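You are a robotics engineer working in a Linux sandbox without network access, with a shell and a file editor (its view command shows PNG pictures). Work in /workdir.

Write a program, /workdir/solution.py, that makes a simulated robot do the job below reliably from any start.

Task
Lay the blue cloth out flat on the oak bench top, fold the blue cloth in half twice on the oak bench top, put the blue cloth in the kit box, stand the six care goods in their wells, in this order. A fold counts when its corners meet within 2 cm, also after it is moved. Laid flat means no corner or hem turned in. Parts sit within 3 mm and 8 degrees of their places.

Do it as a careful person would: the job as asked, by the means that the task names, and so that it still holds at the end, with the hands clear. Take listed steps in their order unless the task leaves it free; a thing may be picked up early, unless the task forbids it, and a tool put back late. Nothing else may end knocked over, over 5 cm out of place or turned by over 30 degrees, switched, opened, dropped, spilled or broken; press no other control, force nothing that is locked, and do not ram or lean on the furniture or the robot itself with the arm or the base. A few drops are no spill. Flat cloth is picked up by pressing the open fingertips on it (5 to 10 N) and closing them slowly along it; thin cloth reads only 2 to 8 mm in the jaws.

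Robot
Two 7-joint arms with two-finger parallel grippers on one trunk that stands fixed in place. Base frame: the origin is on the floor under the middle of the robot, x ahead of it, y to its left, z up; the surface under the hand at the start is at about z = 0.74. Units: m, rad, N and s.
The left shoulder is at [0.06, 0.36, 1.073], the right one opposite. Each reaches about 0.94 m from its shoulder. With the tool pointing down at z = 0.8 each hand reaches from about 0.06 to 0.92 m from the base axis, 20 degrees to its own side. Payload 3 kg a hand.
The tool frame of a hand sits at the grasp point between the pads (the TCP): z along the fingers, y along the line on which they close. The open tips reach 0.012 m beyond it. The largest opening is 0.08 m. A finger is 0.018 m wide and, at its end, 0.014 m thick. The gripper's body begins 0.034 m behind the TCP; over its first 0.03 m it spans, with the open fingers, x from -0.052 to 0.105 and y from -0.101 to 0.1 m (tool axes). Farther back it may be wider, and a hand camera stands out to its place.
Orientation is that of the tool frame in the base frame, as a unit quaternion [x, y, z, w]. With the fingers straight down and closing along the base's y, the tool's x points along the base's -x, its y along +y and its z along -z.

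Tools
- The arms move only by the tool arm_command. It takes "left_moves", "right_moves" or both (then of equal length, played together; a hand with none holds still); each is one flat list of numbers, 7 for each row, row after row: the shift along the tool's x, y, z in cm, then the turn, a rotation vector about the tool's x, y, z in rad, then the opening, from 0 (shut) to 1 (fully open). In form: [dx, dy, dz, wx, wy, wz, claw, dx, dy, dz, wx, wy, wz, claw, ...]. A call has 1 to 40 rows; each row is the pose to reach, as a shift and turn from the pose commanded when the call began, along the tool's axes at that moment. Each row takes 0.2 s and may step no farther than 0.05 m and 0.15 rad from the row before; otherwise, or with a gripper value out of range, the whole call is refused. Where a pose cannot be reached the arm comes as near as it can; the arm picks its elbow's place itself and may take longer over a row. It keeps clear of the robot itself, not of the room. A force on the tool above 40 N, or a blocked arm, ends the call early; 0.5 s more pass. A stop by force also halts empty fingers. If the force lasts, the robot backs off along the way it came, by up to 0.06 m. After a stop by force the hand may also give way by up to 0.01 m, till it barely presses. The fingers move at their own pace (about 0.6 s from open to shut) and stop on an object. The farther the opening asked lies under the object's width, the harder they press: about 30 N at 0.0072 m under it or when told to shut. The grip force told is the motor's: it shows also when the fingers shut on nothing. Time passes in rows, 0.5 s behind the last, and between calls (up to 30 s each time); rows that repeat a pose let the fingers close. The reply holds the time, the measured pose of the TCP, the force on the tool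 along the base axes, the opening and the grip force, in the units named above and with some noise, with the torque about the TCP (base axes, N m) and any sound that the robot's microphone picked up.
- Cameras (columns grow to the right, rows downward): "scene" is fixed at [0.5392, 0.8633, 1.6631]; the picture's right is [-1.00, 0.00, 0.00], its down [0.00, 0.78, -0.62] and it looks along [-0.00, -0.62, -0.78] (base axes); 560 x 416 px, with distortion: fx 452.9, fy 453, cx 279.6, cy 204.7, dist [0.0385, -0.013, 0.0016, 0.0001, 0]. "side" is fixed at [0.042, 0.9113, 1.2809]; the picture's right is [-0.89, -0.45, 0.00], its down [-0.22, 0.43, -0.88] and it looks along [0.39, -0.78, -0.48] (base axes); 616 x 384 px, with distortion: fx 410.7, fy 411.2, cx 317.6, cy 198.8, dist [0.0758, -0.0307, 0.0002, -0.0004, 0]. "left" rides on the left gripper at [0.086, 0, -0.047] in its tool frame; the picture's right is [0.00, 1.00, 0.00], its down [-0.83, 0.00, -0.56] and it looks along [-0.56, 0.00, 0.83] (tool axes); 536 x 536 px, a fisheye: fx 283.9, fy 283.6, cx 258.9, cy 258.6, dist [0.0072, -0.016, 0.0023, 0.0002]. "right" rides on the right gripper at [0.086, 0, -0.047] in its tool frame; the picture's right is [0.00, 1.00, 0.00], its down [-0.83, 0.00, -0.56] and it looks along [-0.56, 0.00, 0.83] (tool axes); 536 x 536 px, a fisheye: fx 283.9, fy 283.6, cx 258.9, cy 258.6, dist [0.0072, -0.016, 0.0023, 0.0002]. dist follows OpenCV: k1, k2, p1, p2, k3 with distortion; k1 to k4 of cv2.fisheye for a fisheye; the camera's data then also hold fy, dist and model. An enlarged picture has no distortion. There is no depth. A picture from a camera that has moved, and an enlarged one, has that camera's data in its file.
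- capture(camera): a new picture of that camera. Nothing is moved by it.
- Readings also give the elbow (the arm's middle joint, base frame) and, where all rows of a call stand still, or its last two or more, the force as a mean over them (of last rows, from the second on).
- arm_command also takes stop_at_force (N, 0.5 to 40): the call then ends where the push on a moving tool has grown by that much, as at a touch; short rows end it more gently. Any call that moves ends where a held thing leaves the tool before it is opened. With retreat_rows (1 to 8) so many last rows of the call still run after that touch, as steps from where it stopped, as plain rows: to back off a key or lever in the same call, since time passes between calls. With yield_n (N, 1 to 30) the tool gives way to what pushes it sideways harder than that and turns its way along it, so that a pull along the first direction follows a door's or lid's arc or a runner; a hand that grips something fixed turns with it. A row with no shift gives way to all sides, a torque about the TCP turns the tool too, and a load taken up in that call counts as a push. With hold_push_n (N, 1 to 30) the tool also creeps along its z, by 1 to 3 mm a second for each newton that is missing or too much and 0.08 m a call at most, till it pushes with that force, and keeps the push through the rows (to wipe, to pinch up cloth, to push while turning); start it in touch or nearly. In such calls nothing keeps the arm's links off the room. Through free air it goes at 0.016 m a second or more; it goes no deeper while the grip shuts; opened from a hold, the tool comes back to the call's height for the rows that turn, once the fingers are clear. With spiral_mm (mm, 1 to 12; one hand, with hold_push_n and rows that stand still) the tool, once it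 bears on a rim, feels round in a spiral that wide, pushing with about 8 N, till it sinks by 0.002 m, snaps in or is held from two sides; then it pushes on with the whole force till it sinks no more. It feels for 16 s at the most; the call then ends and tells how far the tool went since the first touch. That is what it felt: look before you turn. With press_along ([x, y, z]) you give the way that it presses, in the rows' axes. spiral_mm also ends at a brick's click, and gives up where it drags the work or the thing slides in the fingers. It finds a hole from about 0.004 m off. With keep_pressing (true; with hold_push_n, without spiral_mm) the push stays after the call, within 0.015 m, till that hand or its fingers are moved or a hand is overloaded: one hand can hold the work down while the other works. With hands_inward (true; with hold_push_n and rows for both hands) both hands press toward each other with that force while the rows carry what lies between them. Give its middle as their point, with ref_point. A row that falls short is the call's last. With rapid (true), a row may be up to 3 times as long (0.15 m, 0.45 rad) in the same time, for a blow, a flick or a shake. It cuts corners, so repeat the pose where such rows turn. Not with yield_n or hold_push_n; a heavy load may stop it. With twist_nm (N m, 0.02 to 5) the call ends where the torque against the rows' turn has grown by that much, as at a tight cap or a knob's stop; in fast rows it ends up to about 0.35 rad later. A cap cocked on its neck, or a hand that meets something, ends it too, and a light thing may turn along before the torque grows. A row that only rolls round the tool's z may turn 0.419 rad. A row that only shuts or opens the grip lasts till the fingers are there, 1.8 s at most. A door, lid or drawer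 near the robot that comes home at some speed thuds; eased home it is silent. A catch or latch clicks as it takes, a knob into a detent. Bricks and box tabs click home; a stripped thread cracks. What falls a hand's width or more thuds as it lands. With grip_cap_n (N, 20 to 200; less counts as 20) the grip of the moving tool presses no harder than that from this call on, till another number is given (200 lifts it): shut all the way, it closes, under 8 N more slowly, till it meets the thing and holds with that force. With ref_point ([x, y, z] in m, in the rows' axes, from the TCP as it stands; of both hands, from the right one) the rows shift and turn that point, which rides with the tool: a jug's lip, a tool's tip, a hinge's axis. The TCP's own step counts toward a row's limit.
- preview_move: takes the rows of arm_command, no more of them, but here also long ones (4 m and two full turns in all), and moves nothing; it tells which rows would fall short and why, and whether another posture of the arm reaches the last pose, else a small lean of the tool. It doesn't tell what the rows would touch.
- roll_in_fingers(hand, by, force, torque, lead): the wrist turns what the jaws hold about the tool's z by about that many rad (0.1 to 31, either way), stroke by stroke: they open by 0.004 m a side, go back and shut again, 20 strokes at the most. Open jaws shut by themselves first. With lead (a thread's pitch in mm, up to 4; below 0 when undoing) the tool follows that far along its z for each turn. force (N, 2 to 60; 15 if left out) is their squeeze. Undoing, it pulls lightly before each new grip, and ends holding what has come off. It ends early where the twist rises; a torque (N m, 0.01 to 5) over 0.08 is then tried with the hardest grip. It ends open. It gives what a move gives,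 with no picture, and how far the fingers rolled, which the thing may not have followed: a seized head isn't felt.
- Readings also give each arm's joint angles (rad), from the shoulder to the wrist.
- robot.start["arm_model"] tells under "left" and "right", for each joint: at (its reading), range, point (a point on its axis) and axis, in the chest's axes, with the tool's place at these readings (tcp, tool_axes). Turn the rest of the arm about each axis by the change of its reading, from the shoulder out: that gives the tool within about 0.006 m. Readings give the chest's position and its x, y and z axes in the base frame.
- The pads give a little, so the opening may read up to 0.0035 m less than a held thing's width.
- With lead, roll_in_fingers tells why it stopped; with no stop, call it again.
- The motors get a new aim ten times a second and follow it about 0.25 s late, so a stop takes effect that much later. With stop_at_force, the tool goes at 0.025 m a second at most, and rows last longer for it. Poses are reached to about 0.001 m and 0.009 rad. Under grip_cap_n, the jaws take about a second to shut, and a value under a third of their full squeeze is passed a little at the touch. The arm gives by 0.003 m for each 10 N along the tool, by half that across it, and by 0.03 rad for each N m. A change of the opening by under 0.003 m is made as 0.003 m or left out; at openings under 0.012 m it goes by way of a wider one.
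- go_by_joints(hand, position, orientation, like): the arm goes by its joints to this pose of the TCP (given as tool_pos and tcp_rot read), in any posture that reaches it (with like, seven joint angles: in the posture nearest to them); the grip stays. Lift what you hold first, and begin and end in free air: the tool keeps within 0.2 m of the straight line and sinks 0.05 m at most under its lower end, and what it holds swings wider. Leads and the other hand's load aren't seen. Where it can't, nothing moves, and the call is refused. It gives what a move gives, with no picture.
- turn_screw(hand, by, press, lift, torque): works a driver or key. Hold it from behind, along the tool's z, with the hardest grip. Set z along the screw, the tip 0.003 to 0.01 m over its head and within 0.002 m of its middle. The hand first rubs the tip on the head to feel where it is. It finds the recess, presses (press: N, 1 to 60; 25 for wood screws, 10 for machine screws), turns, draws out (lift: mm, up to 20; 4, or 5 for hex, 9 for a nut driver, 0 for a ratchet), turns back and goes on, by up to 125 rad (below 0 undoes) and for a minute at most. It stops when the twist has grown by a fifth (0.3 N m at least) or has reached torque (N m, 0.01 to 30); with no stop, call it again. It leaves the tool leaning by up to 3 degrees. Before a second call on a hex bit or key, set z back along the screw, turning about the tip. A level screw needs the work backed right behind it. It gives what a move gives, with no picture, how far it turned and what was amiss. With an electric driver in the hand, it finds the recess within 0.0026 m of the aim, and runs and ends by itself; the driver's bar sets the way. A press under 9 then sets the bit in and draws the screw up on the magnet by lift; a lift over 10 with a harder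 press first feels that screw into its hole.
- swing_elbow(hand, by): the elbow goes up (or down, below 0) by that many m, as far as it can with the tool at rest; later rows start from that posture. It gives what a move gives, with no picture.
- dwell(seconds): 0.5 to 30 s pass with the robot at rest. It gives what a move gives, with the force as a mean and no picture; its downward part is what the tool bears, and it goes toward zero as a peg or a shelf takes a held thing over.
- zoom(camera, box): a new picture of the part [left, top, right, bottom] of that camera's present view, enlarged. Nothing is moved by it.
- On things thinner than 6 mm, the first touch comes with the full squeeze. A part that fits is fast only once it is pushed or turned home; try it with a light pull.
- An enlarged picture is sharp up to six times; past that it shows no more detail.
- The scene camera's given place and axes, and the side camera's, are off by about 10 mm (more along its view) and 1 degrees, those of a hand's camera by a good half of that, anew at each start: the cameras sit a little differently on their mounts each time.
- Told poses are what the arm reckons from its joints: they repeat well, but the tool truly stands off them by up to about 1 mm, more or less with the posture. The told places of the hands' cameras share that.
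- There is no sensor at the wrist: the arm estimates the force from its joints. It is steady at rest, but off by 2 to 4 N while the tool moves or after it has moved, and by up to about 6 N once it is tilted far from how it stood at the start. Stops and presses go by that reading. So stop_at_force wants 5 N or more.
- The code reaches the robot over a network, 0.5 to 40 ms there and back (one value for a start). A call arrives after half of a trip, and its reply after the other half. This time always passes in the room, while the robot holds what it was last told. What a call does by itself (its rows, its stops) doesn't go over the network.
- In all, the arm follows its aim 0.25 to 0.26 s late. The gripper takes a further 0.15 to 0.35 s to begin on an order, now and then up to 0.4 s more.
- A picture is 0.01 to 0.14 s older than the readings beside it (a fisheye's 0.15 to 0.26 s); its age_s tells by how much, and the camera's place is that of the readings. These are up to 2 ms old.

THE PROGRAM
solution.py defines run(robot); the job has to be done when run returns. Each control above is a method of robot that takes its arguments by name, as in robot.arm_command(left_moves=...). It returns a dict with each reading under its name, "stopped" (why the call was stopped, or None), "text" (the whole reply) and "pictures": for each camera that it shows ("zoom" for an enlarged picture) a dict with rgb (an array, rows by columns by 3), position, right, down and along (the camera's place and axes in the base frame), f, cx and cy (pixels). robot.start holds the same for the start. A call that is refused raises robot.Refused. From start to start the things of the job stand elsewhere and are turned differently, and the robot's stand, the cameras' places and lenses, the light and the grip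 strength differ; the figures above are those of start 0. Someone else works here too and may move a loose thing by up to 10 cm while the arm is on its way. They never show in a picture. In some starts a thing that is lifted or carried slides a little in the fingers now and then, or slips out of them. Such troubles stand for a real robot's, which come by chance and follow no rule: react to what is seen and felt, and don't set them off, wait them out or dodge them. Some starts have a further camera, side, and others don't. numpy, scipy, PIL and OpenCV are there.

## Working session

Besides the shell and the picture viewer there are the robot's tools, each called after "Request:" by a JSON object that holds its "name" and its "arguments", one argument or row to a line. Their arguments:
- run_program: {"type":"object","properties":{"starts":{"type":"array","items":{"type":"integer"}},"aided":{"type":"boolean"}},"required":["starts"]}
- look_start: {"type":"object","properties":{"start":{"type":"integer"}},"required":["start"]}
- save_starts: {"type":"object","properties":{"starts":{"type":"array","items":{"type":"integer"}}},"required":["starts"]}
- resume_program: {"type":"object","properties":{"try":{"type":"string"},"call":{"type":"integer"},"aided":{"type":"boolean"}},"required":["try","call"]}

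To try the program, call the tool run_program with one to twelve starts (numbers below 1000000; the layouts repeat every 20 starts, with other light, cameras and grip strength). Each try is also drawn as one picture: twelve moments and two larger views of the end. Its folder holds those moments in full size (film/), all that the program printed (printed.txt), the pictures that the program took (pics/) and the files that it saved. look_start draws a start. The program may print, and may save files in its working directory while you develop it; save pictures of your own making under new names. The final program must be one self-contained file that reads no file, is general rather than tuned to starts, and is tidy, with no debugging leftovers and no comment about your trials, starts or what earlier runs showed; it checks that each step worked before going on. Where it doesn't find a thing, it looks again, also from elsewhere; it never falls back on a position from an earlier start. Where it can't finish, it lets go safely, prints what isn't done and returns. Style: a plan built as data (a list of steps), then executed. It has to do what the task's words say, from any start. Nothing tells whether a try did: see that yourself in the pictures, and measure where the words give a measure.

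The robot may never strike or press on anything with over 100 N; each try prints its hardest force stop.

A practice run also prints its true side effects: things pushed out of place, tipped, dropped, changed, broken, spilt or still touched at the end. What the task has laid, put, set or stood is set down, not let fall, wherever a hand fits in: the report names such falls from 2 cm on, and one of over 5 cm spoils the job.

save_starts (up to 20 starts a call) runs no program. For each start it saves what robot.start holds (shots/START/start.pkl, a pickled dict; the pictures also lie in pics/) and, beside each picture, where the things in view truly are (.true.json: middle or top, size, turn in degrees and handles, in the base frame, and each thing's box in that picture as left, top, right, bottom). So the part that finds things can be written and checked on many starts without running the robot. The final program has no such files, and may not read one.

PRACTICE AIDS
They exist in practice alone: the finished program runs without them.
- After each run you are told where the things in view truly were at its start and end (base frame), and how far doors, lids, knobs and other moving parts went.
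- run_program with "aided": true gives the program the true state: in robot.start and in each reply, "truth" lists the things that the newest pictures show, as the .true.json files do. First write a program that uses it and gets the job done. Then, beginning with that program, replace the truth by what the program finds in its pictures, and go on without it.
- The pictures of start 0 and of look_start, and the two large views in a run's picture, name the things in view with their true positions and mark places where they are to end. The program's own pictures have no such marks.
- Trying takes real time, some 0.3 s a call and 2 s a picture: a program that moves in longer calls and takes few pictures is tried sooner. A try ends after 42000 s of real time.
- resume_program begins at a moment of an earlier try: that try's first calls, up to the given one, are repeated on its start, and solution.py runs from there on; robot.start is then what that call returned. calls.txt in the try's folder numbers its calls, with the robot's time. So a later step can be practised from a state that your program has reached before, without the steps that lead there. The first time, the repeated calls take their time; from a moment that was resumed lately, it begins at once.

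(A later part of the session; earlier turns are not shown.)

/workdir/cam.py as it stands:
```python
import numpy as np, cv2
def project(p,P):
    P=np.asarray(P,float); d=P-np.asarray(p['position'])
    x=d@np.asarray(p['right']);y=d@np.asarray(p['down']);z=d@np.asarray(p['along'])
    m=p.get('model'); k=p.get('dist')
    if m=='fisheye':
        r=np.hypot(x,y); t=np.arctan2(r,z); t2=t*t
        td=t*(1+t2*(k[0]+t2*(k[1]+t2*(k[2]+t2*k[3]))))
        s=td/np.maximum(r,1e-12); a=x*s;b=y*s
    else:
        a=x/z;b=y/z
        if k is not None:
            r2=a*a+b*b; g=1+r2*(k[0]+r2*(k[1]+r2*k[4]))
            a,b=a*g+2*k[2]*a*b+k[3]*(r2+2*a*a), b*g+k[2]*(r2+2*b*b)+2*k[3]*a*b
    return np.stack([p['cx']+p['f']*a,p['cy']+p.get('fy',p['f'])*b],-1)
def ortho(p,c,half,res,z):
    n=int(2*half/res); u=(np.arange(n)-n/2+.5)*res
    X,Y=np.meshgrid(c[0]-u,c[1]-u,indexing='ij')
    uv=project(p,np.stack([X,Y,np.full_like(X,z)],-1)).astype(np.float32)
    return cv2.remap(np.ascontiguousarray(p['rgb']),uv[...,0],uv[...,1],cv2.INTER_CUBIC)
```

View /workdir/v/cl.png

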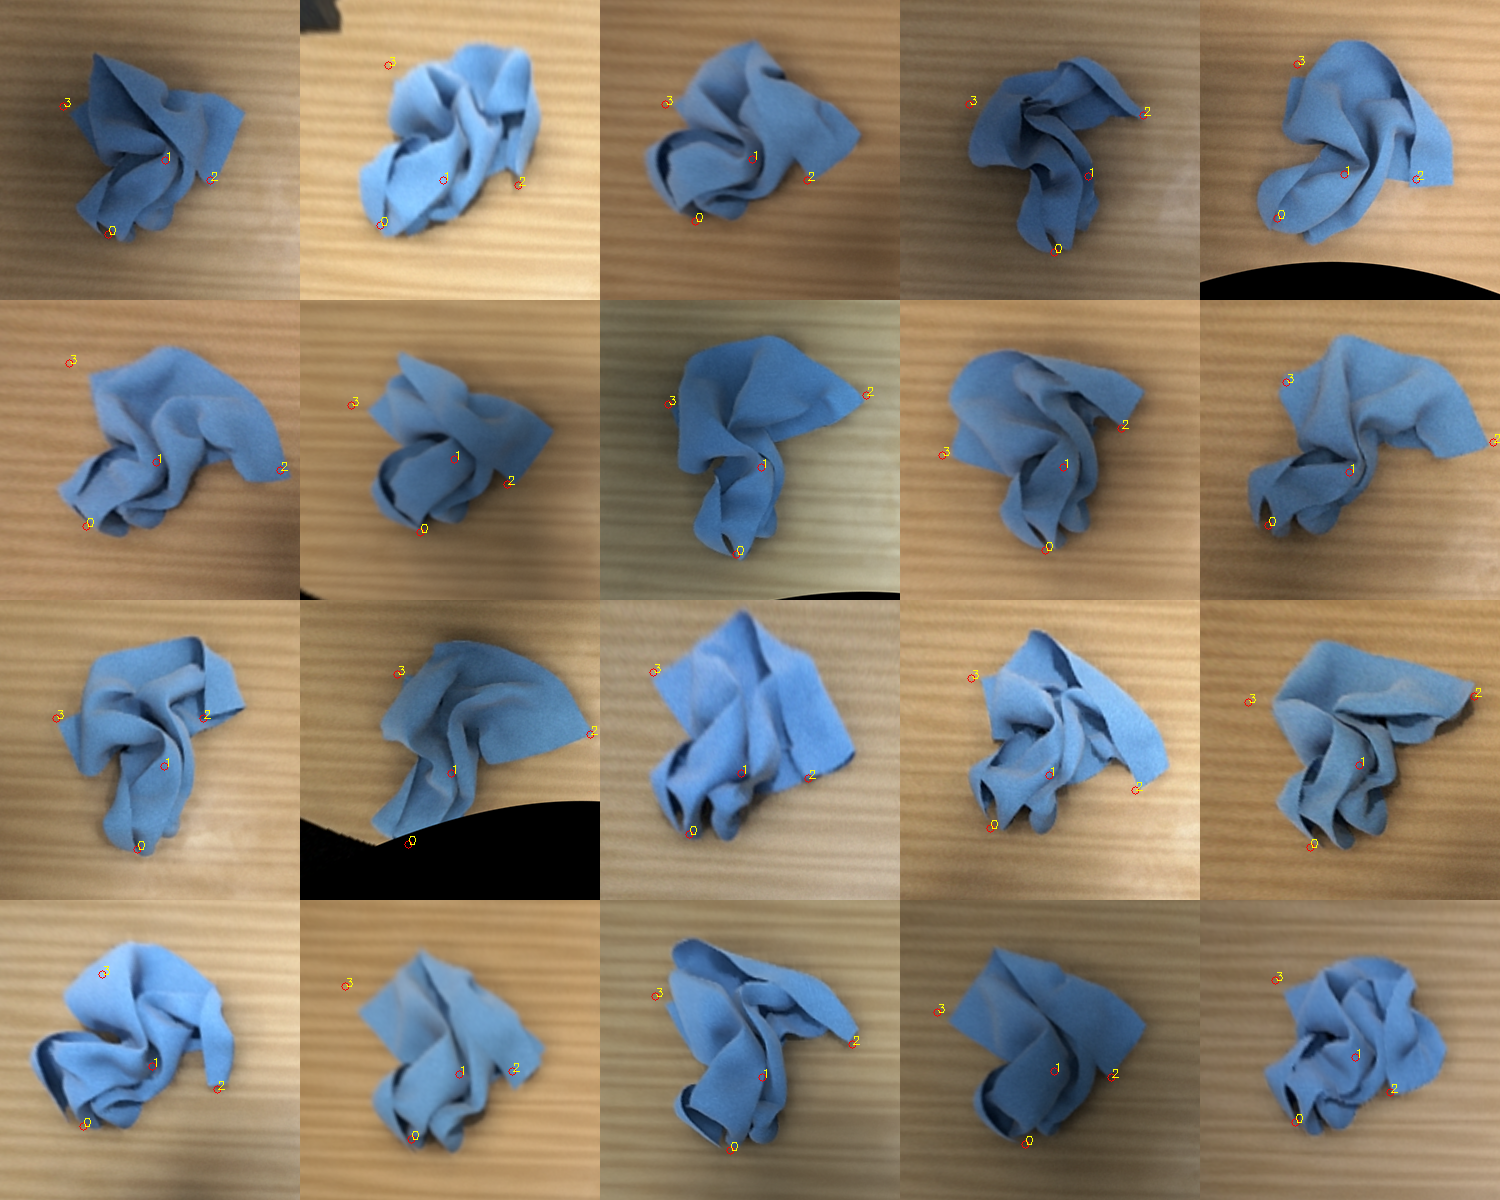

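```bash
cd /workdir; mkdir -p dev; cat > dev/lib.py <<'E'
import time, pickle
import numpy as np, cv2
from scipy.spatial.transform import Rotation as Rot
TABLE=0.74
def down(yaw=0., pitch=0., roll=0.):
    """yaw about base z; pitch>0 leans the fingers forward (away from camera)"""
    return Rot.from_euler('z',yaw)*Rot.from_euler('y',-pitch)*Rot.from_euler('x',roll)*Rot.from_quat([0,1,0,0])
class Rig:
    def __init__(s,robot):
        s.robot=robot; s.st=dict(robot.start); s.claw={h:min(1,robot.start[h+'_opening']/.08) for h in('left','right')}
        for h in s.claw:
            if s.claw[h]<.12: s.claw[h]=0.
        s.t0=time.time(); s.n=0; s.k=0
    def pos(s,h): return np.array(s.st[h+'_tool_pos'],float)
    def rot(s,h): return Rot.from_quat(s.st[h+'_tcp_rot'])
    def take(s,r,what=''):
        s.n+=1
        s.st.update({k:v for k,v in r.items()})
        msg=f"#{s.n} {what} real={time.time()-s.t0:.0f} clk={r.get('clock')} stop={r.get('stopped')}"
        for h in('left','right'):
            if h[0].upper() in what.split(':')[0] and h+'_tool_pos' in r: msg+=f" {h[0]}={r[h+'_tool_pos']} F={r[h+'_force']} o={r[h+'_opening']} g={r[h+'_gripper_force']}"
        print(msg,flush=True); return r
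    def cloth(s):
        for t in s.st.get('truth',{}).get('things',[]) if isinstance(s.st.get('truth'),dict) else s.st.get('truth',[]):
            if t['name']=='blue cloth': return t
    def rows(s,h,way):
        p0,r0=s.pos(h),s.rot(h); out=[]
        for p,r,c in way:
            out+=list(r0.inv().apply(np.asarray(p)-p0)*100)+list((r0.inv()*r).as_rotvec())+[float(c)]
        return [round(float(v),5) for v in out]
    def move(s,step=.045,turn=.14,hold=0,**kw):
        ways={h:kw.pop(h) for h in('left','right') if h in kw}
        ways={h:(w if isinstance(w,list) else [w]) for h,w in ways.items()}
        cur={h:(s.pos(h),s.rot(h),s.claw[h]) for h in ways}; path={h:[] for h in ways}
        for i in range(max(len(w) for w in ways.values())):
            nxt={};n=1
            for h,w in ways.items():
                g=tuple(w[min(i,len(w)-1)])+(None,)*3
                nxt[h]=(cur[h][0] if g[0] is None else np.asarray(g[0],float),cur[h][1] if g[1] is None else g[1],cur[h][2] if g[2] is None else g[2])
                n=max(n,int(np.ceil(np.linalg.norm(nxt[h][0]-cur[h][0])/step)),int(np.ceil((cur[h][1].inv()*nxt[h][1]).magnitude()/turn)))
            for h in ways:
                a,b=cur[h],nxt[h]; w=(a[1].inv()*b[1]).as_rotvec()
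                path[h]+=[(a[0]+(b[0]-a[0])*k/n,a[1]*Rot.from_rotvec(w*k/n),b[2]) for k in range(1,n+1)]
            cur=nxt
        for h in ways: path[h]+=[path[h][-1]]*hold
        N=len(next(iter(path.values())))
        for i in range(0,N,40):
            r=s.robot.arm_command(**{h+'_moves':s.rows(h,path[h][i:i+40]) for h in ways},**kw)
            for h in ways: s.claw[h]=path[h][i:i+40][-1][2]
            s.take(r,''.join(h[0].upper() for h in ways)+f': {min(40,N-i)} rows')
            if r['stopped']: break
        return r
    def snap(s,cam,tag=None):
        r=s.robot.capture(camera=cam); s.n+=1; s.st.update(r)
        p=r['pictures'][cam]; c=s.cloth()
        s.k+=1
        pickle.dump({'pic':p,'cloth':c,'st':{k:v for k,v in s.st.items() if k not in('pictures','text')}},open(f'snap{s.k:02d}_{tag or ""}_{cam}.pkl','wb'))
        print(f'#{s.n} snap{s.k} {cam} {tag} real={time.time()-s.t0:.0f}',c and {k:c[k] for k in c if k not in('name','box','corners')},flush=True)
        return p
E
cat > dev/e1.py <<'E'
def run(robot):
    g=Rig(robot); print(type(robot.start.get('truth')), str(robot.start.get('truth'))[:300])
    c=g.cloth(); cc=np.array(c['centre'])
    r=g.move(left=([cc[0]+.03,cc[1],.97],down(0,-.45),1))
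    print(r['text']); print(list(r), list(r['pictures']))
    g.snap('left','over')
    k=np.array(c['own_corners'][2])
    g.move(left=[([k[0]+.012,k[1]-.008,.85],down(0),.45),([k[0]+.012,k[1]-.008,.765],down(0),.45)])
    g.snap('left','near')
    r=g.move(left=([k[0]+.012,k[1]-.008,.745],down(0),.45),stop_at_force=5,step=.004)
    print(r['text'])
    r=g.move(left=[(None,None,.45)]*2+[(None,None,v) for v in np.linspace(.4,0,8)],hold=3,hold_push_n=7)
    print(r['text'])
    g.snap('left','pinched')
    p=g.pos('left')
    g.move(left=(p+[0,0,.05],),step=.02)
    g.snap('left','lift')
    g.move(left=([.6,.25,1.22],),right=([.55,-.1,1.0],down(np.pi/2,.7)))
    g.snap('right','hang'); g.snap('side','hang'); g.snap('scene','hang')
E
cat dev/lib.py dev/e1.py > solution.py
```

```text
(no output)
```

Request:
{"name": "run_program", "arguments": {
  "starts": [0],
  "aided": true
}}

```text
start 0: the program ran to its end; ended at 14 s after 13 calls; force stops 0; side effects: none; picture: runs/002_start0/film.png
truly, at the start (base frame, m): blue cloth middle [0.616, 0.327, 0.76], its own corners [[0.531, 0.369, 0.746], [0.606, 0.312, 0.741], [0.586, 0.267, 0.743], [0.659, 0.414, 0.741]], 24% lying open; oak bench top top [0.69, -0.04, 0.74], turned -90.0 degrees; kit box top [0.6, -0.218, 0.744], turned -90.0 degrees; teal wash bottle middle [0.465, -0.134, 0.775], turned -50.0 degrees; yellow wax stick middle [0.522, -0.01, 0.768], turned 143.0 degrees; pink polish jar middle [0.406, -0.254, 0.761], turned -122.0 degrees; red dusting brush middle [0.379, -0.425, 0.768], turned 6.0 degrees; green silk reel middle [0.481, -0.507, 0.763], turned 149.0 degrees; purple pearl vial middle [0.374, -0.196, 0.765], turned 101.0 degrees; navy kit box middle [0.6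, -0.27, 0.753], turned -90.0 degrees; purple seed bead jar middle [0.975, 0.28, 0.782], turned -81.0 degrees
truly, at the end (base frame, m): blue cloth middle [0.613, 0.311, 0.756], its own corners [[0.531, 0.359, 0.746], [0.603, 0.302, 0.74], [0.588, 0.23, 0.742], [0.653, 0.406, 0.741]], 25% lying open; oak bench top top [0.69, -0.04, 0.74], turned -90.0 degrees; kit box top [0.6, -0.218, 0.744], turned -90.0 degrees; teal wash bottle middle [0.465, -0.134, 0.775], turned -50.0 degrees; yellow wax stick middle [0.522, -0.01, 0.768], turned 143.0 degrees; pink polish jar middle [0.406, -0.254, 0.761], turned -122.0 degrees; red dusting brush middle [0.379, -0.425, 0.768], turned 6.0 degrees; green silk reel middle [0.481, -0.507, 0.763], turned 149.0 degrees; purple pearl vial middle [0.374, -0.196, 0.765], turned 101.0 degrees; navy kit box middle [0.6, -0.27, 0.753], turned -90.0 degrees
2, 1.0729]
chest axes: [[1.0, 0.0, 0.0001], [0.0, 1.0, 0.0], [-0.0001, 0.0, 1.0]]
stopped in row 5 (left hand): the force on the tool changed by as much as was asked; the commanded pose now lies on the row's line, as far along as the tool got
#6 L: 13 rows real=58 clk=9.2 stop=None l=[0.5999, 0.2599, 0.7542] F=[-1.8, 2.2, 7.5] o=0.0 g=22.6
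clock: 9.2
left_tool_pos: [0.5999, 0.2599, 0.7542]
left_tcp_rot: [-0.003, 1.0, 0.001, 0.004]
left_force: [-1.8, 2.2, 7.5]
left_mean force: [-1.69, 1.53, 6.59]
left_ft_torque: [-0.02, -0.23, 0.06]
left_opening: 0.0
left_gripper_force: 22.6
left_joint angles: [0.145, 0.593, 0.033, 2.182, -0.061, 0.363, 0.236]
left_elbow: [0.3021, 0.3222, 1.289]
right_tool_pos: [0.5938, -0.3333, 0.9816]
right_tcp_rot: [0.0, 1.0, 0.0, 0.0]
right_force: [-1.0, -0.3, 0.8]
right_mean force: [-1.07, -0.28, 0.72]
right_ft_torque: [0.07, -0.27, 0.15]
right_opening: 0.0801
right_gripper_force: 0.1
right_joint angles: [0.086, 0.072, -0.037, 2.227, 0.003, 0.843, 0.049]
right_elbow: [0.165, -0.354, 1.382]
left joints allow a turn about the tool's z of: [4.538, -2.618]
chest position: [-0.0001, -0.0003, 1.0729]
chest axes: [[1.0, 0.0, 0.0002], [0.0, 1.0, 0.0001], [-0.0002, -0.0001, 1.0]]
#7 snap3 left pinched real=59 {'centre': [0.612, 0.31, 0.756], 'top_z': 0.785, 'own_corners': [[0.531, 0.358, 0.746], [0.604, 0.302, 0.74], [0.585, 0.239, 0.741], [0.653, 0.406, 0.741]], 'lies_open': 0.24}
#8 L: 3 rows real=65 clk=10.4 stop=None l=[0.5991, 0.2595, 0.8003] F=[-1.0, 0.9, -0.2] o=0.0 g=22.6
#9 snap4 left lift real=66 {'centre': [0.613, 0.311, 0.756], 'top_z': 0.785, 'own_corners': [[0.531, 0.359, 0.746], [0.603, 0.302, 0.74], [0.588, 0.23, 0.742], [0.653, 0.406, 0.741]], 'lies_open': 0.25}
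#10 LR: 13 rows real=71 clk=13.5 stop=None l=[0.5997, 0.2486, 1.2197] F=[-0.2, 0.5, -0.4] o=0.0 g=22.7 r=[0.5498, -0.0999, 1.0002] F=[-0.8, -0.5, 2.5] o=0.0801 g=0.1
#11 snap5 right hang real=72 {'centre': [0.613, 0.311, 0.756], 'top_z': 0.785, 'own_corners': [[0.531, 0.359, 0.746], [0.603, 0.302, 0.74], [0.588, 0.23, 0.742], [0.653, 0.406, 0.741]], 'lies_open': 0.25}
#12 snap6 side hang real=73 {'centre': [0.613, 0.311, 0.756], 'top_z': 0.785, 'own_corners': [[0.531, 0.359, 0.746], [0.603, 0.302, 0.74], [0.588, 0.23, 0.742], [0.653, 0.406, 0.741]], 'lies_open': 0.25}
#13 snap7 scene hang real=74 {'centre': [0.613, 0.311, 0.756], 'top_z': 0.785, 'own_corners': [[0.531, 0.359, 0.746], [0.603, 0.302, 0.74], [0.588, 0.23, 0.742], [0.653, 0.406, 0.741]], 'lies_open': 0.25}
```

```bash
cd /workdir; ls runs/002_start0 runs/002_start0/pics; cat runs/002_start0/calls.txt | cut -c1-200; grep -v -E "^(right_|left_|chest)" runs/002_start0/printed.txt | cut -c1-330 | head -30
cat > sheet.py <<'E'
import sys,glob,pickle,numpy as np,cv2,os
from PIL import Image
from cam import *
def sheet(files,out,cols=4,size=480):
    rows=(len(files)+cols-1)//cols
    W=np.zeros((rows*size,min(cols,len(files))*size,3),np.uint8)
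    for i,f in enumerate(files):
        if f.endswith('.pkl'):
            d=pickle.load(open(f,'rb')); im=np.ascontiguousarray(d['pic']['rgb']).copy()
            if d.get('cloth') and 'own_corners' in d['cloth']:
                for j,q in enumerate(project(d['pic'],d['cloth']['own_corners'])):
                    if np.abs(q).max()<5000:
                        uv=tuple(int(v) for v in q); cv2.circle(im,uv,4,(255,0,0),1); cv2.putText(im,str(j),uv,0,.5,(255,255,0))
        else: im=np.array(Image.open(f).convert('RGB'))
        k=size/max(im.shape[:2]); im=cv2.resize(im,(int(im.shape[1]*k),int(im.shape[0]*k)),interpolation=cv2.INTER_AREA)
        cv2.putText(im,os.path.basename(f)[:-4],(3,14),0,.45,(255,80,80),1)
        W[i//cols*size:i//cols*size+im.shape[0],i%cols*size:i%cols*size+im.shape[1]]=im
    Image.fromarray(W).save(out)
if __name__=='__main__':
    sheet(sys.argv[3:],'v/s.png',int(sys.argv[1]),int(sys.argv[2]))
E
python3 sheet.py 4 450 runs/002_start0/snap0[1-4]*.pkl
```

```text
runs/002_start0:
calls.txt
film
film.png
pics
printed.txt
snap01_over_left.pkl
snap02_near_left.pkl
snap03_pinched_left.pkl
snap04_lift_left.pkl
snap05_hang_right.pkl
snap06_hang_side.pkl
snap07_hang_scene.pkl
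solution.py

runs/002_start0/pics:
000_left.json
000_left.png
000_right.json
000_right.png
000_scene.json
000_scene.png
000_side.json
000_side.png
002_left.json
002_left.png
004_left.json
004_left.png
008_left.json
008_left.png
010_left.json
010_left.png
012_right.json
012_right.png
013_side.json
013_side.png
014_scene.json
014_scene.png
1 1.4 s arm_command
2 1.4 s capture
3 3.1 s arm_command
4 3.1 s capture
5 4.5 s arm_command
6 9.2 s arm_command
7 9.2 s capture
8 10.4 s arm_command
9 10.4 s capture
10 13.5 s arm_command
11 13.5 s capture
12 13.5 s capture
13 13.5 s capture
<class 'list'> [{'name': 'blue cloth', 'centre': [0.616, 0.327, 0.76], 'corners': [[0.708, 0.378, 0.77], [0.561, 0.39, 0.765], [0.541, 0.32, 0.741], [0.661, 0.235, 0.744]], 'top_z': 0.799, 'own_corners': [[0.531, 0.369, 0.746], [0.606, 0.312, 0.741], [0.586, 0.267, 0.743], [0.659, 0.414, 0.741]], 'lies_open': 0.24
#1 L: 4 rows real=3 clk=1.4 stop=None l=[0.6451, 0.3268, 0.9706] F=[-1.9, -0.4, 0.9] o=0.0801 g=0.1
clock: 1.4
left joints allow a turn about the tool's z of: [4.189, -2.094]
['stopped', 'text', 'clock', 'left_tool_pos', 'left_tcp_rot', 'left_force', 'left_ft_torque', 'left_opening', 'left_gripper_force', 'left_joint angles', 'left_elbow', 'right_tool_pos', 'right_tcp_rot', 'right_force', 'right_ft_torque', 'right_opening', 'right_gripper_force', 'right_joint angles', 'right_elbow', "left joints allo
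#2 snap1 left over real=4 {'centre': [0.616, 0.327, 0.76], 'top_z': 0.799, 'own_corners': [[0.531, 0.369, 0.746], [0.606, 0.312, 0.741], [0.586, 0.267, 0.743], [0.659, 0.414, 0.741]], 'lies_open': 0.24}
#3 L: 6 rows real=9 clk=3.1 stop=None l=[0.5993, 0.26, 0.764] F=[-1.2, 0.5, 1.2] o=0.0358 g=0.2
#4 snap2 left near real=10 {'centre': [0.614, 0.324, 0.758], 'top_z': 0.789, 'own_corners': [[0.529, 0.369, 0.747], [0.606, 0.312, 0.74], [0.586, 0.251, 0.745], [0.657, 0.415, 0.741]], 'lies_open': 0.24}
#5 L: 5 rows real=21 clk=4.5 stop=stopped in row 5 (left hand): the force on the tool changed by as much as was asked; the commanded pose now lies on the row's line, as far along as the tool got l=[0.5989, 0.2592, 0.755] F=[-1.3, -0.3, 1.6] o=0.0358 g=0.1
clock: 4.5
left joints allow a turn about the tool's z of: [4.538, -2.618]
stopped in row 5 (left hand): the force on the tool changed by as much as was asked; the commanded pose now lies on the row's line, as far along as the tool got
#6 L: 13 rows real=58 clk=9.2 stop=None l=[0.5999, 0.2599, 0.7542] F=[-1.8, 2.2, 7.5] o=0.0 g=22.6
clock: 9.2
left joints allow a turn about the tool's z of: [4.538, -2.618]
#7 snap3 left pinched real=59 {'centre': [0.612, 0.31, 0.756], 'top_z': 0.785, 'own_corners': [[0.531, 0.358, 0.746], [0.604, 0.302, 0.74], [0.585, 0.239, 0.741], [0.653, 0.406, 0.741]], 'lies_open': 0.24}
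#8 L: 3 rows real=65 clk=10.4 stop=None l=[0.5991, 0.2595, 0.8003] F=[-1.0, 0.9, -0.2] o=0.0 g=22.6
#9 snap4 left lift real=66 {'centre': [0.613, 0.311, 0.756], 'top_z': 0.785, 'own_corners': [[0.531, 0.359, 0.746], [0.603, 0.302, 0.74], [0.588, 0.23, 0.742], [0.653, 0.406, 0.741]], 'lies_open': 0.25}
#10 LR: 13 rows real=71 clk=13.5 stop=None l=[0.5997, 0.2486, 1.2197] F=[-0.2, 0.5, -0.4] o=0.0 g=22.7 r=[0.5498, -0.0999, 1.0002] F=[-0.8, -0.5, 2.5] o=0.0801 g=0.1
#11 snap5 right hang real=72 {'centre': [0.613, 0.311, 0.756], 'top_z': 0.785, 'own_corners': [[0.531, 0.359, 0.746], [0.603, 0.302, 0.74], [0.588, 0.23, 0.742], [0.653, 0.406, 0.741]], 'lies_open': 0.25}
#12 snap6 side hang real=73 {'centre': [0.613, 0.311, 0.756], 'top_z': 0.785, 'own_corners': [[0.531, 0.359, 0.746], [0.603, 0.302, 0.74], [0.588, 0.23, 0.742], [0.653, 0.406, 0.741]], 'lies_open': 0.25}
#13 snap7 scene hang real=74 {'centre': [0.613, 0.311, 0.756], 'top_z': 0.785, 'own_corners': [[0.531, 0.359, 0.746], [0.603, 0.302, 0.74], [0.588, 0.23, 0.742], [0.653, 0.406, 0.741]], 'lies_open': 0.25}
```

View /workdir/v/s.png

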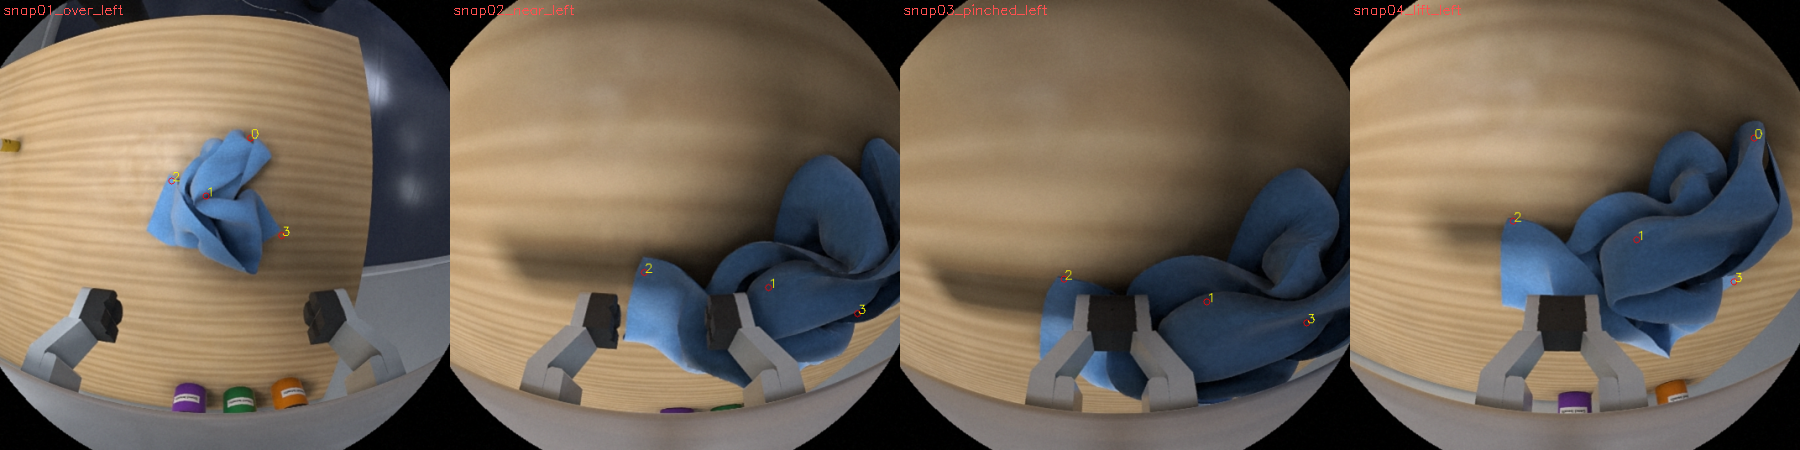

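```bash
cd /workdir; which gcc g++ cc clang; python3 -m pip list 2>/dev/null | head -30
cat > dev/e2.py <<'E'
def side_rot(az,dip=0.):
    """fingers point horizontally toward azimuth az, dipped by dip; camera on top"""
    return down(az,np.pi/2-dip)
def run(robot):
    g=Rig(robot)
    c=g.cloth(); cc=np.array(c['centre'])
    k=np.array(c['own_corners'][0]); k=k+(cc-k)*.3
    yaw=np.arctan2(*(cc-k)[1::-1])
    g.move(left=[([k[0],k[1],.85],down(yaw),1),([k[0],k[1],.758],down(yaw),1)])
    g.move(left=(None,None,0))
    g.snap('left','pinched')
    p=g.pos('left')
    g.move(left=[(p+[0,0,.1],),([.58,.15,1.33],down(0))],right=([.58,-.15,.98],side_rot(np.pi/2,.3)),hold=3)
    g.snap('right','hang'); g.snap('side','hang'); g.snap('scene','hang'); g.snap('left','hang')
    g.take(robot.dwell(seconds=1.),'L:dwell');g.snap('right','hang')
    g.take(robot.dwell(seconds=1.),'L:dwell');g.snap('right','hang')
E
cat dev/lib.py dev/e2.py > solution.py
```

```text
which: no gcc in (/usr/local/sbin:/usr/local/bin:/usr/sbin:/usr/bin:/sbin:/bin)
which: no g++ in (/usr/local/sbin:/usr/local/bin:/usr/sbin:/usr/bin:/sbin:/bin)
which: no cc in (/usr/local/sbin:/usr/local/bin:/usr/sbin:/usr/bin:/sbin:/bin)
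which: no clang in (/usr/local/sbin:/usr/local/bin:/usr/sbin:/usr/bin:/sbin:/bin)
```

Request:
{"name": "run_program", "arguments": {
  "starts": [0,1,2,3],
  "aided": true
}}

```text
start 0: the program ran to its end; ended at 14 s after 12 calls; force stops 0; side effects: kit cloth is still touched; picture: runs/003_start0/film.png
truly, at the start (base frame, m): blue cloth middle [0.616, 0.327, 0.76], its own corners [[0.531, 0.369, 0.746], [0.606, 0.312, 0.741], [0.586, 0.267, 0.743], [0.659, 0.414, 0.741]], 24% lying open; oak bench top top [0.69, -0.04, 0.74], turned -90.0 degrees; kit box top [0.6, -0.218, 0.744], turned -90.0 degrees; teal wash bottle middle [0.465, -0.134, 0.775], turned -50.0 degrees; yellow wax stick middle [0.522, -0.01, 0.768], turned 143.0 degrees; pink polish jar middle [0.406, -0.254, 0.761], turned -122.0 degrees; red dusting brush middle [0.379, -0.425, 0.768], turned 6.0 degrees; green silk reel middle [0.481, -0.507, 0.763], turned 149.0 degrees; purple pearl vial middle [0.374, -0.196, 0.765], turned 101.0 degrees; navy kit box middle [0.6, -0.27, 0.753], turned -90.0 degrees; purple seed bead jar middle [0.975, 0.28, 0.782], turned -81.0 degrees
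truly, at the end (base frame, m): blue cloth middle [0.611, 0.141, 1.257], its own corners [[0.544, 0.129, 1.338], [0.602, 0.136, 1.273], [0.586, 0.151, 1.1], [0.624, 0.196, 1.151]], 11% lying open; oak bench top top [0.69, -0.04, 0.74], turned -90.0 degrees; kit box top [0.6, -0.218, 0.744], turned -90.0 degrees; teal wash bottle middle [0.465, -0.134, 0.775], turned -50.0 degrees; yellow wax stick middle [0.522, -0.01, 0.768], turned 143.0 degrees; pink polish jar middle [0.406, -0.254, 0.761], turned -122.0 degrees; red dusting brush middle [0.379, -0.425, 0.768], turned 6.0 degrees; green silk reel middle [0.481, -0.507, 0.763], turned 149.0 degrees; purple pearl vial middle [0.374, -0.196, 0.765], turned 101.0 degrees; navy kit box middle [0.6, -0.27, 0.753], turned -90.0 degrees
#1 L: 10 rows real=7 clk=2.6 stop=None l=[0.5559, 0.3561, 0.7575] F=[-0.8, -1.1, -0.7] o=0.0801 g=0.1
#2 L: 1 rows real=23 clk=4.9 stop=None l=[0.5565, 0.3566, 0.758] F=[-1.2, -0.3, -0.2] o=0.0025 g=21.9
#3 snap1 left pinched real=25 {'centre': [0.616, 0.328, 0.761], 'top_z': 0.796, 'own_corners': [[0.513, 0.351, 0.764], [0.604, 0.311, 0.742], [0.586, 0.267, 0.742], [0.659, 0.414, 0.741]], 'lies_open': 0.23}
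#4 LR: 29 rows real=83 clk=11.2 stop=None l=[0.5802, 0.1474, 1.3286] F=[-0.5, 0.2, 0.8] o=0.0025 g=22.2 r=[0.58, -0.1501, 0.9802] F=[-1.7, 0.6, 2.0] o=0.0801 g=0.1
#5 snap2 right hang real=86 {'centre': [0.612, 0.139, 1.256], 'top_z': 1.358, 'own_corners': [[0.544, 0.129, 1.338], [0.603, 0.135, 1.273], [0.592, 0.143, 1.099], [0.622, 0.193, 1.151]], 'lies_open': 0.11}
#6 snap3 side hang real=87 {'centre': [0.612, 0.139, 1.257], 'top_z': 1.358, 'own_corners': [[0.544, 0.129, 1.338], [0.603, 0.135, 1.273], [0.594, 0.143, 1.099], [0.622, 0.194, 1.151]], 'lies_open': 0.11}
#7 snap4 scene hang real=87 {'centre': [0.612, 0.139, 1.257], 'top_z': 1.358, 'own_corners': [[0.544, 0.129, 1.338], [0.603, 0.135, 1.273], [0.594, 0.143, 1.099], [0.622, 0.194, 1.151]], 'lies_open': 0.11}
#8 snap5 left hang real=89 {'centre': [0.612, 0.14, 1.257], 'top_z': 1.358, 'own_corners': [[0.544, 0.129, 1.338], [0.603, 0.135, 1.273], [0.596, 0.143, 1.099], [0.623, 0.194, 1.151]], 'lies_open': 0.11}
#9 L:dwell real=102 clk=12.8 stop=None l=[0.5802, 0.1474, 1.3286] F=[-0.5, 0.3, 0.9] o=0.0025 g=22.0
#10 snap6 right hang real=103 {'centre': [0.612, 0.141, 1.257], 'top_z': 1.358, 'own_corners': [[0.544, 0.129, 1.338], [0.602, 0.136, 1.273], [0.588, 0.151, 1.1], [0.624, 0.196, 1.151]], 'lies_open': 0.11}
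#11 L:dwell real=116 clk=14.3 stop=None l=[0.5802, 0.1474, 1.3286] F=[-0.5, 0.3, 0.9] o=0.0025 g=21.7
#12 snap7 right hang real=117 {'centre': [0.611, 0.141, 1.257], 'top_z': 1.358, 'own_corners': [[0.544, 0.129, 1.338], [0.602, 0.136, 1.273], [0.586, 0.151, 1.1], [0.624, 0.196, 1.151]], 'lies_open': 0.11}

start 1: the program ran to its end; ended at 14 s after 12 calls; force stops 0; side effects: kit cloth is still touched; picture: runs/003_start1/film.png
truly, at the start (base frame, m): blue cloth middle [0.677, 0.166, 0.76], its own corners [[0.602, 0.236, 0.744], [0.647, 0.173, 0.743], [0.642, 0.098, 0.772], [0.762, 0.228, 0.741]], 25% lying open; oak bench top top [0.74, -0.14, 0.74], turned -90.0 degrees; kit box top [0.65, -0.318, 0.744], turned -90.0 degrees; teal wash bottle middle [0.498, -0.26, 0.775], turned -16.0 degrees; yellow wax stick middle [0.443, -0.365, 0.768], turned 30.0 degrees; pink polish jar middle [0.594, -0.109, 0.761], turned 7.0 degrees; red dusting brush middle [0.512, -0.447, 0.768], turned 33.0 degrees; green silk reel middle [0.418, -0.279, 0.763], turned 161.0 degrees; purple pearl vial middle [0.568, -0.182, 0.765], turned 167.0 degrees; navy kit box middle [0.65, -0.37, 0.753], turned -90.0 degrees
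truly, at the end (base frame, m): blue cloth middle [0.615, 0.143, 1.253], its own corners [[0.544, 0.125, 1.356], [0.611, 0.149, 1.273], [0.582, 0.123, 1.09], [0.609, 0.178, 1.149]], 11% lying open; oak bench top top [0.74, -0.14, 0.74], turned -90.0 degrees; kit box top [0.65, -0.318, 0.744], turned -90.0 degrees; teal wash bottle middle [0.498, -0.26, 0.775], turned -16.0 degrees; yellow wax stick middle [0.443, -0.365, 0.768], turned 30.0 degrees; pink polish jar middle [0.594, -0.109, 0.761], turned 7.0 degrees; red dusting brush middle [0.512, -0.447, 0.768], turned 33.0 degrees; green silk reel middle [0.418, -0.279, 0.763], turned 161.0 degrees; purple pearl vial middle [0.568, -0.182, 0.765], turned 167.0 degrees; navy kit box middle [0.65, -0.37, 0.753], turned -90.0 degrees
#1 L: 9 rows real=6 clk=2.4 stop=None l=[0.6253, 0.2152, 0.7591] F=[0.8, -1.0, 1.9] o=0.0801 g=0.0
#2 L: 1 rows real=18 clk=4.1 stop=None l=[0.6249, 0.2157, 0.7586] F=[1.8, 0.2, 0.7] o=0.0026 g=24.9
#3 snap1 left pinched real=20 {'centre': [0.678, 0.166, 0.761], 'top_z': 0.798, 'own_corners': [[0.582, 0.221, 0.779], [0.65, 0.17, 0.748], [0.64, 0.098, 0.769], [0.762, 0.228, 0.741]], 'lies_open': 0.23}
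#4 LR: 28 rows real=76 clk=10.2 stop=None l=[0.5788, 0.1495, 1.3293] F=[0.2, -0.5, 0.4] o=0.0026 g=25.0 r=[0.5798, -0.1506, 0.9801] F=[3.1, -1.4, 2.3] o=0.0801 g=0.0
#5 snap2 right hang real=79 {'centre': [0.615, 0.142, 1.253], 'top_z': 1.362, 'own_corners': [[0.544, 0.125, 1.356], [0.611, 0.148, 1.273], [0.586, 0.124, 1.09], [0.61, 0.178, 1.149]], 'lies_open': 0.11}
#6 snap3 side hang real=80 {'centre': [0.615, 0.142, 1.253], 'top_z': 1.362, 'own_corners': [[0.544, 0.125, 1.356], [0.611, 0.148, 1.273], [0.585, 0.124, 1.09], [0.61, 0.179, 1.149]], 'lies_open': 0.11}
#7 snap4 scene hang real=81 {'centre': [0.615, 0.142, 1.253], 'top_z': 1.362, 'own_corners': [[0.544, 0.125, 1.356], [0.611, 0.148, 1.273], [0.584, 0.124, 1.09], [0.61, 0.179, 1.149]], 'lies_open': 0.11}
#8 snap5 left hang real=82 {'centre': [0.615, 0.142, 1.253], 'top_z': 1.362, 'own_corners': [[0.544, 0.125, 1.356], [0.611, 0.149, 1.273], [0.584, 0.124, 1.09], [0.611, 0.179, 1.149]], 'lies_open': 0.11}
#9 L:dwell real=96 clk=11.9 stop=None l=[0.5788, 0.1496, 1.3293] F=[0.2, -0.6, 0.3] o=0.0026 g=25.2
#10 snap6 right hang real=97 {'centre': [0.615, 0.142, 1.253], 'top_z': 1.362, 'own_corners': [[0.544, 0.125, 1.356], [0.611, 0.149, 1.273], [0.584, 0.123, 1.09], [0.61, 0.178, 1.149]], 'lies_open': 0.11}
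#11 L:dwell real=110 clk=13.5 stop=None l=[0.5788, 0.1496, 1.3293] F=[0.2, -0.6, 0.2] o=0.0026 g=24.4
#12 snap7 right hang real=112 {'centre': [0.615, 0.143, 1.253], 'top_z': 1.362, 'own_corners': [[0.544, 0.125, 1.356], [0.611, 0.149, 1.273], [0.582, 0.123, 1.09], [0.609, 0.178, 1.149]], 'lies_open': 0.11}

start 2: the program ran to its end; ended at 15 s after 12 calls; force stops 0; side effects: kit cloth is still touched; picture: runs/003_start2/film.png
truly, at the start (base frame, m): blue cloth middle [0.53, 0.279, 0.759], its own corners [[0.459, 0.334, 0.76], [0.521, 0.277, 0.74], [0.5, 0.222, 0.742], [0.576, 0.364, 0.741]], 26% lying open; oak bench top top [0.59, -0.09, 0.74], turned -90.0 degrees; kit box top [0.5, -0.268, 0.744], turned -90.0 degrees; teal wash bottle middle [0.283, -0.321, 0.775], turned 44.0 degrees; yellow wax stick middle [0.377, -0.058, 0.768], turned -34.0 degrees; pink polish jar middle [0.299, -0.205, 0.761], turned 108.0 degrees; red dusting brush middle [0.355, -0.404, 0.768], turned 11.0 degrees; green silk reel middle [0.36, -0.578, 0.763], turned 87.0 degrees; purple pearl vial middle [0.33, -0.513, 0.765], turned -81.0 degrees; navy kit box middle [0.5, -0.32, 0.753], turned -90.0 degrees
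truly, at the end (base frame, m): blue cloth middle [0.609, 0.146, 1.266], its own corners [[0.544, 0.132, 1.352], [0.605, 0.148, 1.289], [0.581, 0.167, 1.11], [0.652, 0.173, 1.156]], 9% lying open; oak bench top top [0.59, -0.09, 0.74], turned -90.0 degrees; kit box top [0.5, -0.268, 0.744], turned -90.0 degrees; teal wash bottle middle [0.283, -0.321, 0.775], turned 44.0 degrees; yellow wax stick middle [0.377, -0.058, 0.768], turned -34.0 degrees; pink polish jar middle [0.299, -0.205, 0.761], turned 108.0 degrees; red dusting brush middle [0.355, -0.404, 0.768], turned 11.0 degrees; green silk reel middle [0.36, -0.578, 0.763], turned 87.0 degrees; purple pearl vial middle [0.33, -0.513, 0.765], turned -81.0 degrees; navy kit box middle [0.5, -0.32, 0.753], turned -90.0 degrees
#1 L: 10 rows real=7 clk=2.6 stop=None l=[0.4802, 0.3173, 0.7585] F=[-0.8, 0.0, 0.9] o=0.0799 g=0.1
#2 L: 1 rows real=26 clk=4.9 stop=None l=[0.4798, 0.3177, 0.7581] F=[-1.0, 0.4, 0.8] o=0.0032 g=29.2
#3 snap1 left pinched real=28 {'centre': [0.529, 0.278, 0.76], 'top_z': 0.797, 'own_corners': [[0.441, 0.327, 0.78], [0.513, 0.277, 0.742], [0.5, 0.222, 0.742], [0.576, 0.364, 0.741]], 'lies_open': 0.24}
#4 LR: 29 rows real=92 clk=11.3 stop=None l=[0.5796, 0.1504, 1.3304] F=[-1.3, 2.9, -0.4] o=0.0032 g=28.9 r=[0.5803, -0.1502, 0.9802] F=[1.2, -3.3, 0.5] o=0.0799 g=0.0
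#5 snap2 right hang real=95 {'centre': [0.61, 0.145, 1.267], 'top_z': 1.364, 'own_corners': [[0.544, 0.132, 1.352], [0.606, 0.147, 1.289], [0.587, 0.165, 1.109], [0.655, 0.173, 1.156]], 'lies_open': 0.09}
#6 snap3 side hang real=96 {'centre': [0.611, 0.145, 1.267], 'top_z': 1.364, 'own_corners': [[0.544, 0.132, 1.352], [0.606, 0.147, 1.289], [0.587, 0.165, 1.109], [0.655, 0.173, 1.156]], 'lies_open': 0.09}
#7 snap4 scene hang real=98 {'centre': [0.611, 0.145, 1.267], 'top_z': 1.364, 'own_corners': [[0.544, 0.132, 1.352], [0.606, 0.147, 1.289], [0.587, 0.165, 1.109], [0.655, 0.174, 1.156]], 'lies_open': 0.09}
#8 snap5 left hang real=99 {'centre': [0.611, 0.146, 1.267], 'top_z': 1.364, 'own_corners': [[0.544, 0.132, 1.352], [0.606, 0.147, 1.289], [0.586, 0.165, 1.109], [0.654, 0.174, 1.156]], 'lies_open': 0.09}
#9 L:dwell real=113 clk=13.0 stop=None l=[0.5797, 0.1505, 1.3303] F=[-1.3, 2.8, -0.4] o=0.0032 g=29.0
#10 snap6 right hang real=115 {'centre': [0.609, 0.146, 1.266], 'top_z': 1.364, 'own_corners': [[0.544, 0.132, 1.352], [0.605, 0.148, 1.289], [0.582, 0.166, 1.109], [0.652, 0.173, 1.156]], 'lies_open': 0.09}
#11 L:dwell real=128 clk=14.5 stop=None l=[0.5797, 0.1505, 1.3303] F=[-1.2, 2.8, -0.5] o=0.0032 g=28.8
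#12 snap7 right hang real=129 {'centre': [0.609, 0.146, 1.266], 'top_z': 1.364, 'own_corners': [[0.544, 0.132, 1.352], [0.605, 0.148, 1.289], [0.581, 0.167, 1.11], [0.652, 0.173, 1.156]], 'lies_open': 0.09}

start 3: the program ran to its end; ended at 15 s after 12 calls; force stops 0; side effects: kit cloth is still touched; picture: runs/003_start3/film.png
truly, at the start (base frame, m): blue cloth middle [0.566, 0.358, 0.76], its own corners [[0.463, 0.354, 0.749], [0.539, 0.319, 0.743], [0.6, 0.264, 0.757], [0.611, 0.438, 0.741]], 25% lying open; oak bench top top [0.69, 0.01, 0.74], turned -90.0 degrees; kit box top [0.6, -0.168, 0.744], turned -90.0 degrees; teal wash bottle middle [0.383, -0.354, 0.775], turned 135.0 degrees; yellow wax stick middle [0.533, -0.441, 0.768], turned 7.0 degrees; pink polish jar middle [0.516, 0.053, 0.761], turned -88.0 degrees; red dusting brush middle [0.371, -0.238, 0.768], turned -4.0 degrees; green silk reel middle [0.455, -0.262, 0.763], turned 111.0 degrees; purple pearl vial middle [0.405, -0.305, 0.765], turned -14.0 degrees; navy kit box middle [0.6, -0.22, 0.753], turned -90.0 degrees
truly, at the end (base frame, m): blue cloth middle [0.608, 0.141, 1.249], its own corners [[0.541, 0.128, 1.35], [0.59, 0.109, 1.313], [0.57, 0.145, 1.09], [0.659, 0.186, 1.142]], 9% lying open; oak bench top top [0.69, 0.01, 0.74], turned -90.0 degrees; kit box top [0.6, -0.168, 0.744], turned -90.0 degrees; teal wash bottle middle [0.383, -0.354, 0.775], turned 135.0 degrees; yellow wax stick middle [0.533, -0.441, 0.768], turned 7.0 degrees; pink polish jar middle [0.516, 0.053, 0.761], turned -88.0 degrees; red dusting brush middle [0.371, -0.238, 0.768], turned -4.0 degrees; green silk reel middle [0.455, -0.262, 0.763], turned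 111.0 degrees; purple pearl vial middle [0.405, -0.305, 0.765], turned -14.0 degrees; navy kit box middle [0.6, -0.22, 0.753], turned -90.0 degrees
#1 L: 8 rows real=5 clk=2.2 stop=None l=[0.4932, 0.3556, 0.758] F=[-0.4, 0.2, 0.6] o=0.0801 g=0.0
#2 L: 1 rows real=29 clk=5.1 stop=None l=[0.4932, 0.3555, 0.7575] F=[-0.3, 0.2, 0.4] o=0.0026 g=27.0
#3 snap1 left pinched real=31 {'centre': [0.568, 0.361, 0.761], 'top_z': 0.799, 'own_corners': [[0.455, 0.333, 0.774], [0.535, 0.345, 0.743], [0.605, 0.265, 0.76], [0.611, 0.438, 0.741]], 'lies_open': 0.23}
#4 LR: 29 rows real=96 clk=11.5 stop=None l=[0.5802, 0.1486, 1.3301] F=[-1.2, 0.1, 0.5] o=0.0026 g=26.8 r=[0.5796, -0.1506, 0.9798] F=[1.8, 1.7, -1.2] o=0.0801 g=0.0
#5 snap2 right hang real=98 {'centre': [0.609, 0.14, 1.249], 'top_z': 1.359, 'own_corners': [[0.541, 0.128, 1.35], [0.59, 0.109, 1.313], [0.576, 0.139, 1.089], [0.661, 0.183, 1.142]], 'lies_open': 0.09}
#6 snap3 side hang real=99 {'centre': [0.609, 0.14, 1.249], 'top_z': 1.359, 'own_corners': [[0.541, 0.128, 1.35], [0.59, 0.109, 1.313], [0.579, 0.139, 1.088], [0.661, 0.184, 1.142]], 'lies_open': 0.09}
#7 snap4 scene hang real=101 {'centre': [0.61, 0.141, 1.249], 'top_z': 1.359, 'own_corners': [[0.541, 0.128, 1.35], [0.59, 0.109, 1.313], [0.581, 0.141, 1.088], [0.66, 0.186, 1.142]], 'lies_open': 0.09}
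#8 snap5 left hang real=102 {'centre': [0.61, 0.141, 1.249], 'top_z': 1.359, 'own_corners': [[0.541, 0.128, 1.35], [0.59, 0.109, 1.313], [0.583, 0.142, 1.088], [0.659, 0.188, 1.143]], 'lies_open': 0.09}
#9 L:dwell real=115 clk=13.1 stop=None l=[0.5802, 0.1485, 1.33] F=[-1.2, 0.1, 0.4] o=0.0026 g=26.7
#10 snap6 right hang real=117 {'centre': [0.609, 0.141, 1.249], 'top_z': 1.359, 'own_corners': [[0.541, 0.128, 1.35], [0.59, 0.109, 1.313], [0.572, 0.145, 1.09], [0.66, 0.186, 1.142]], 'lies_open': 0.09}
#11 L:dwell real=128 clk=14.7 stop=None l=[0.5802, 0.1485, 1.33] F=[-1.2, 0.1, 0.4] o=0.0026 g=27.0
#12 snap7 right hang real=130 {'centre': [0.608, 0.141, 1.249], 'top_z': 1.359, 'own_corners': [[0.541, 0.128, 1.35], [0.59, 0.109, 1.313], [0.57, 0.145, 1.09], [0.659, 0.186, 1.142]], 'lies_open': 0.09}
```

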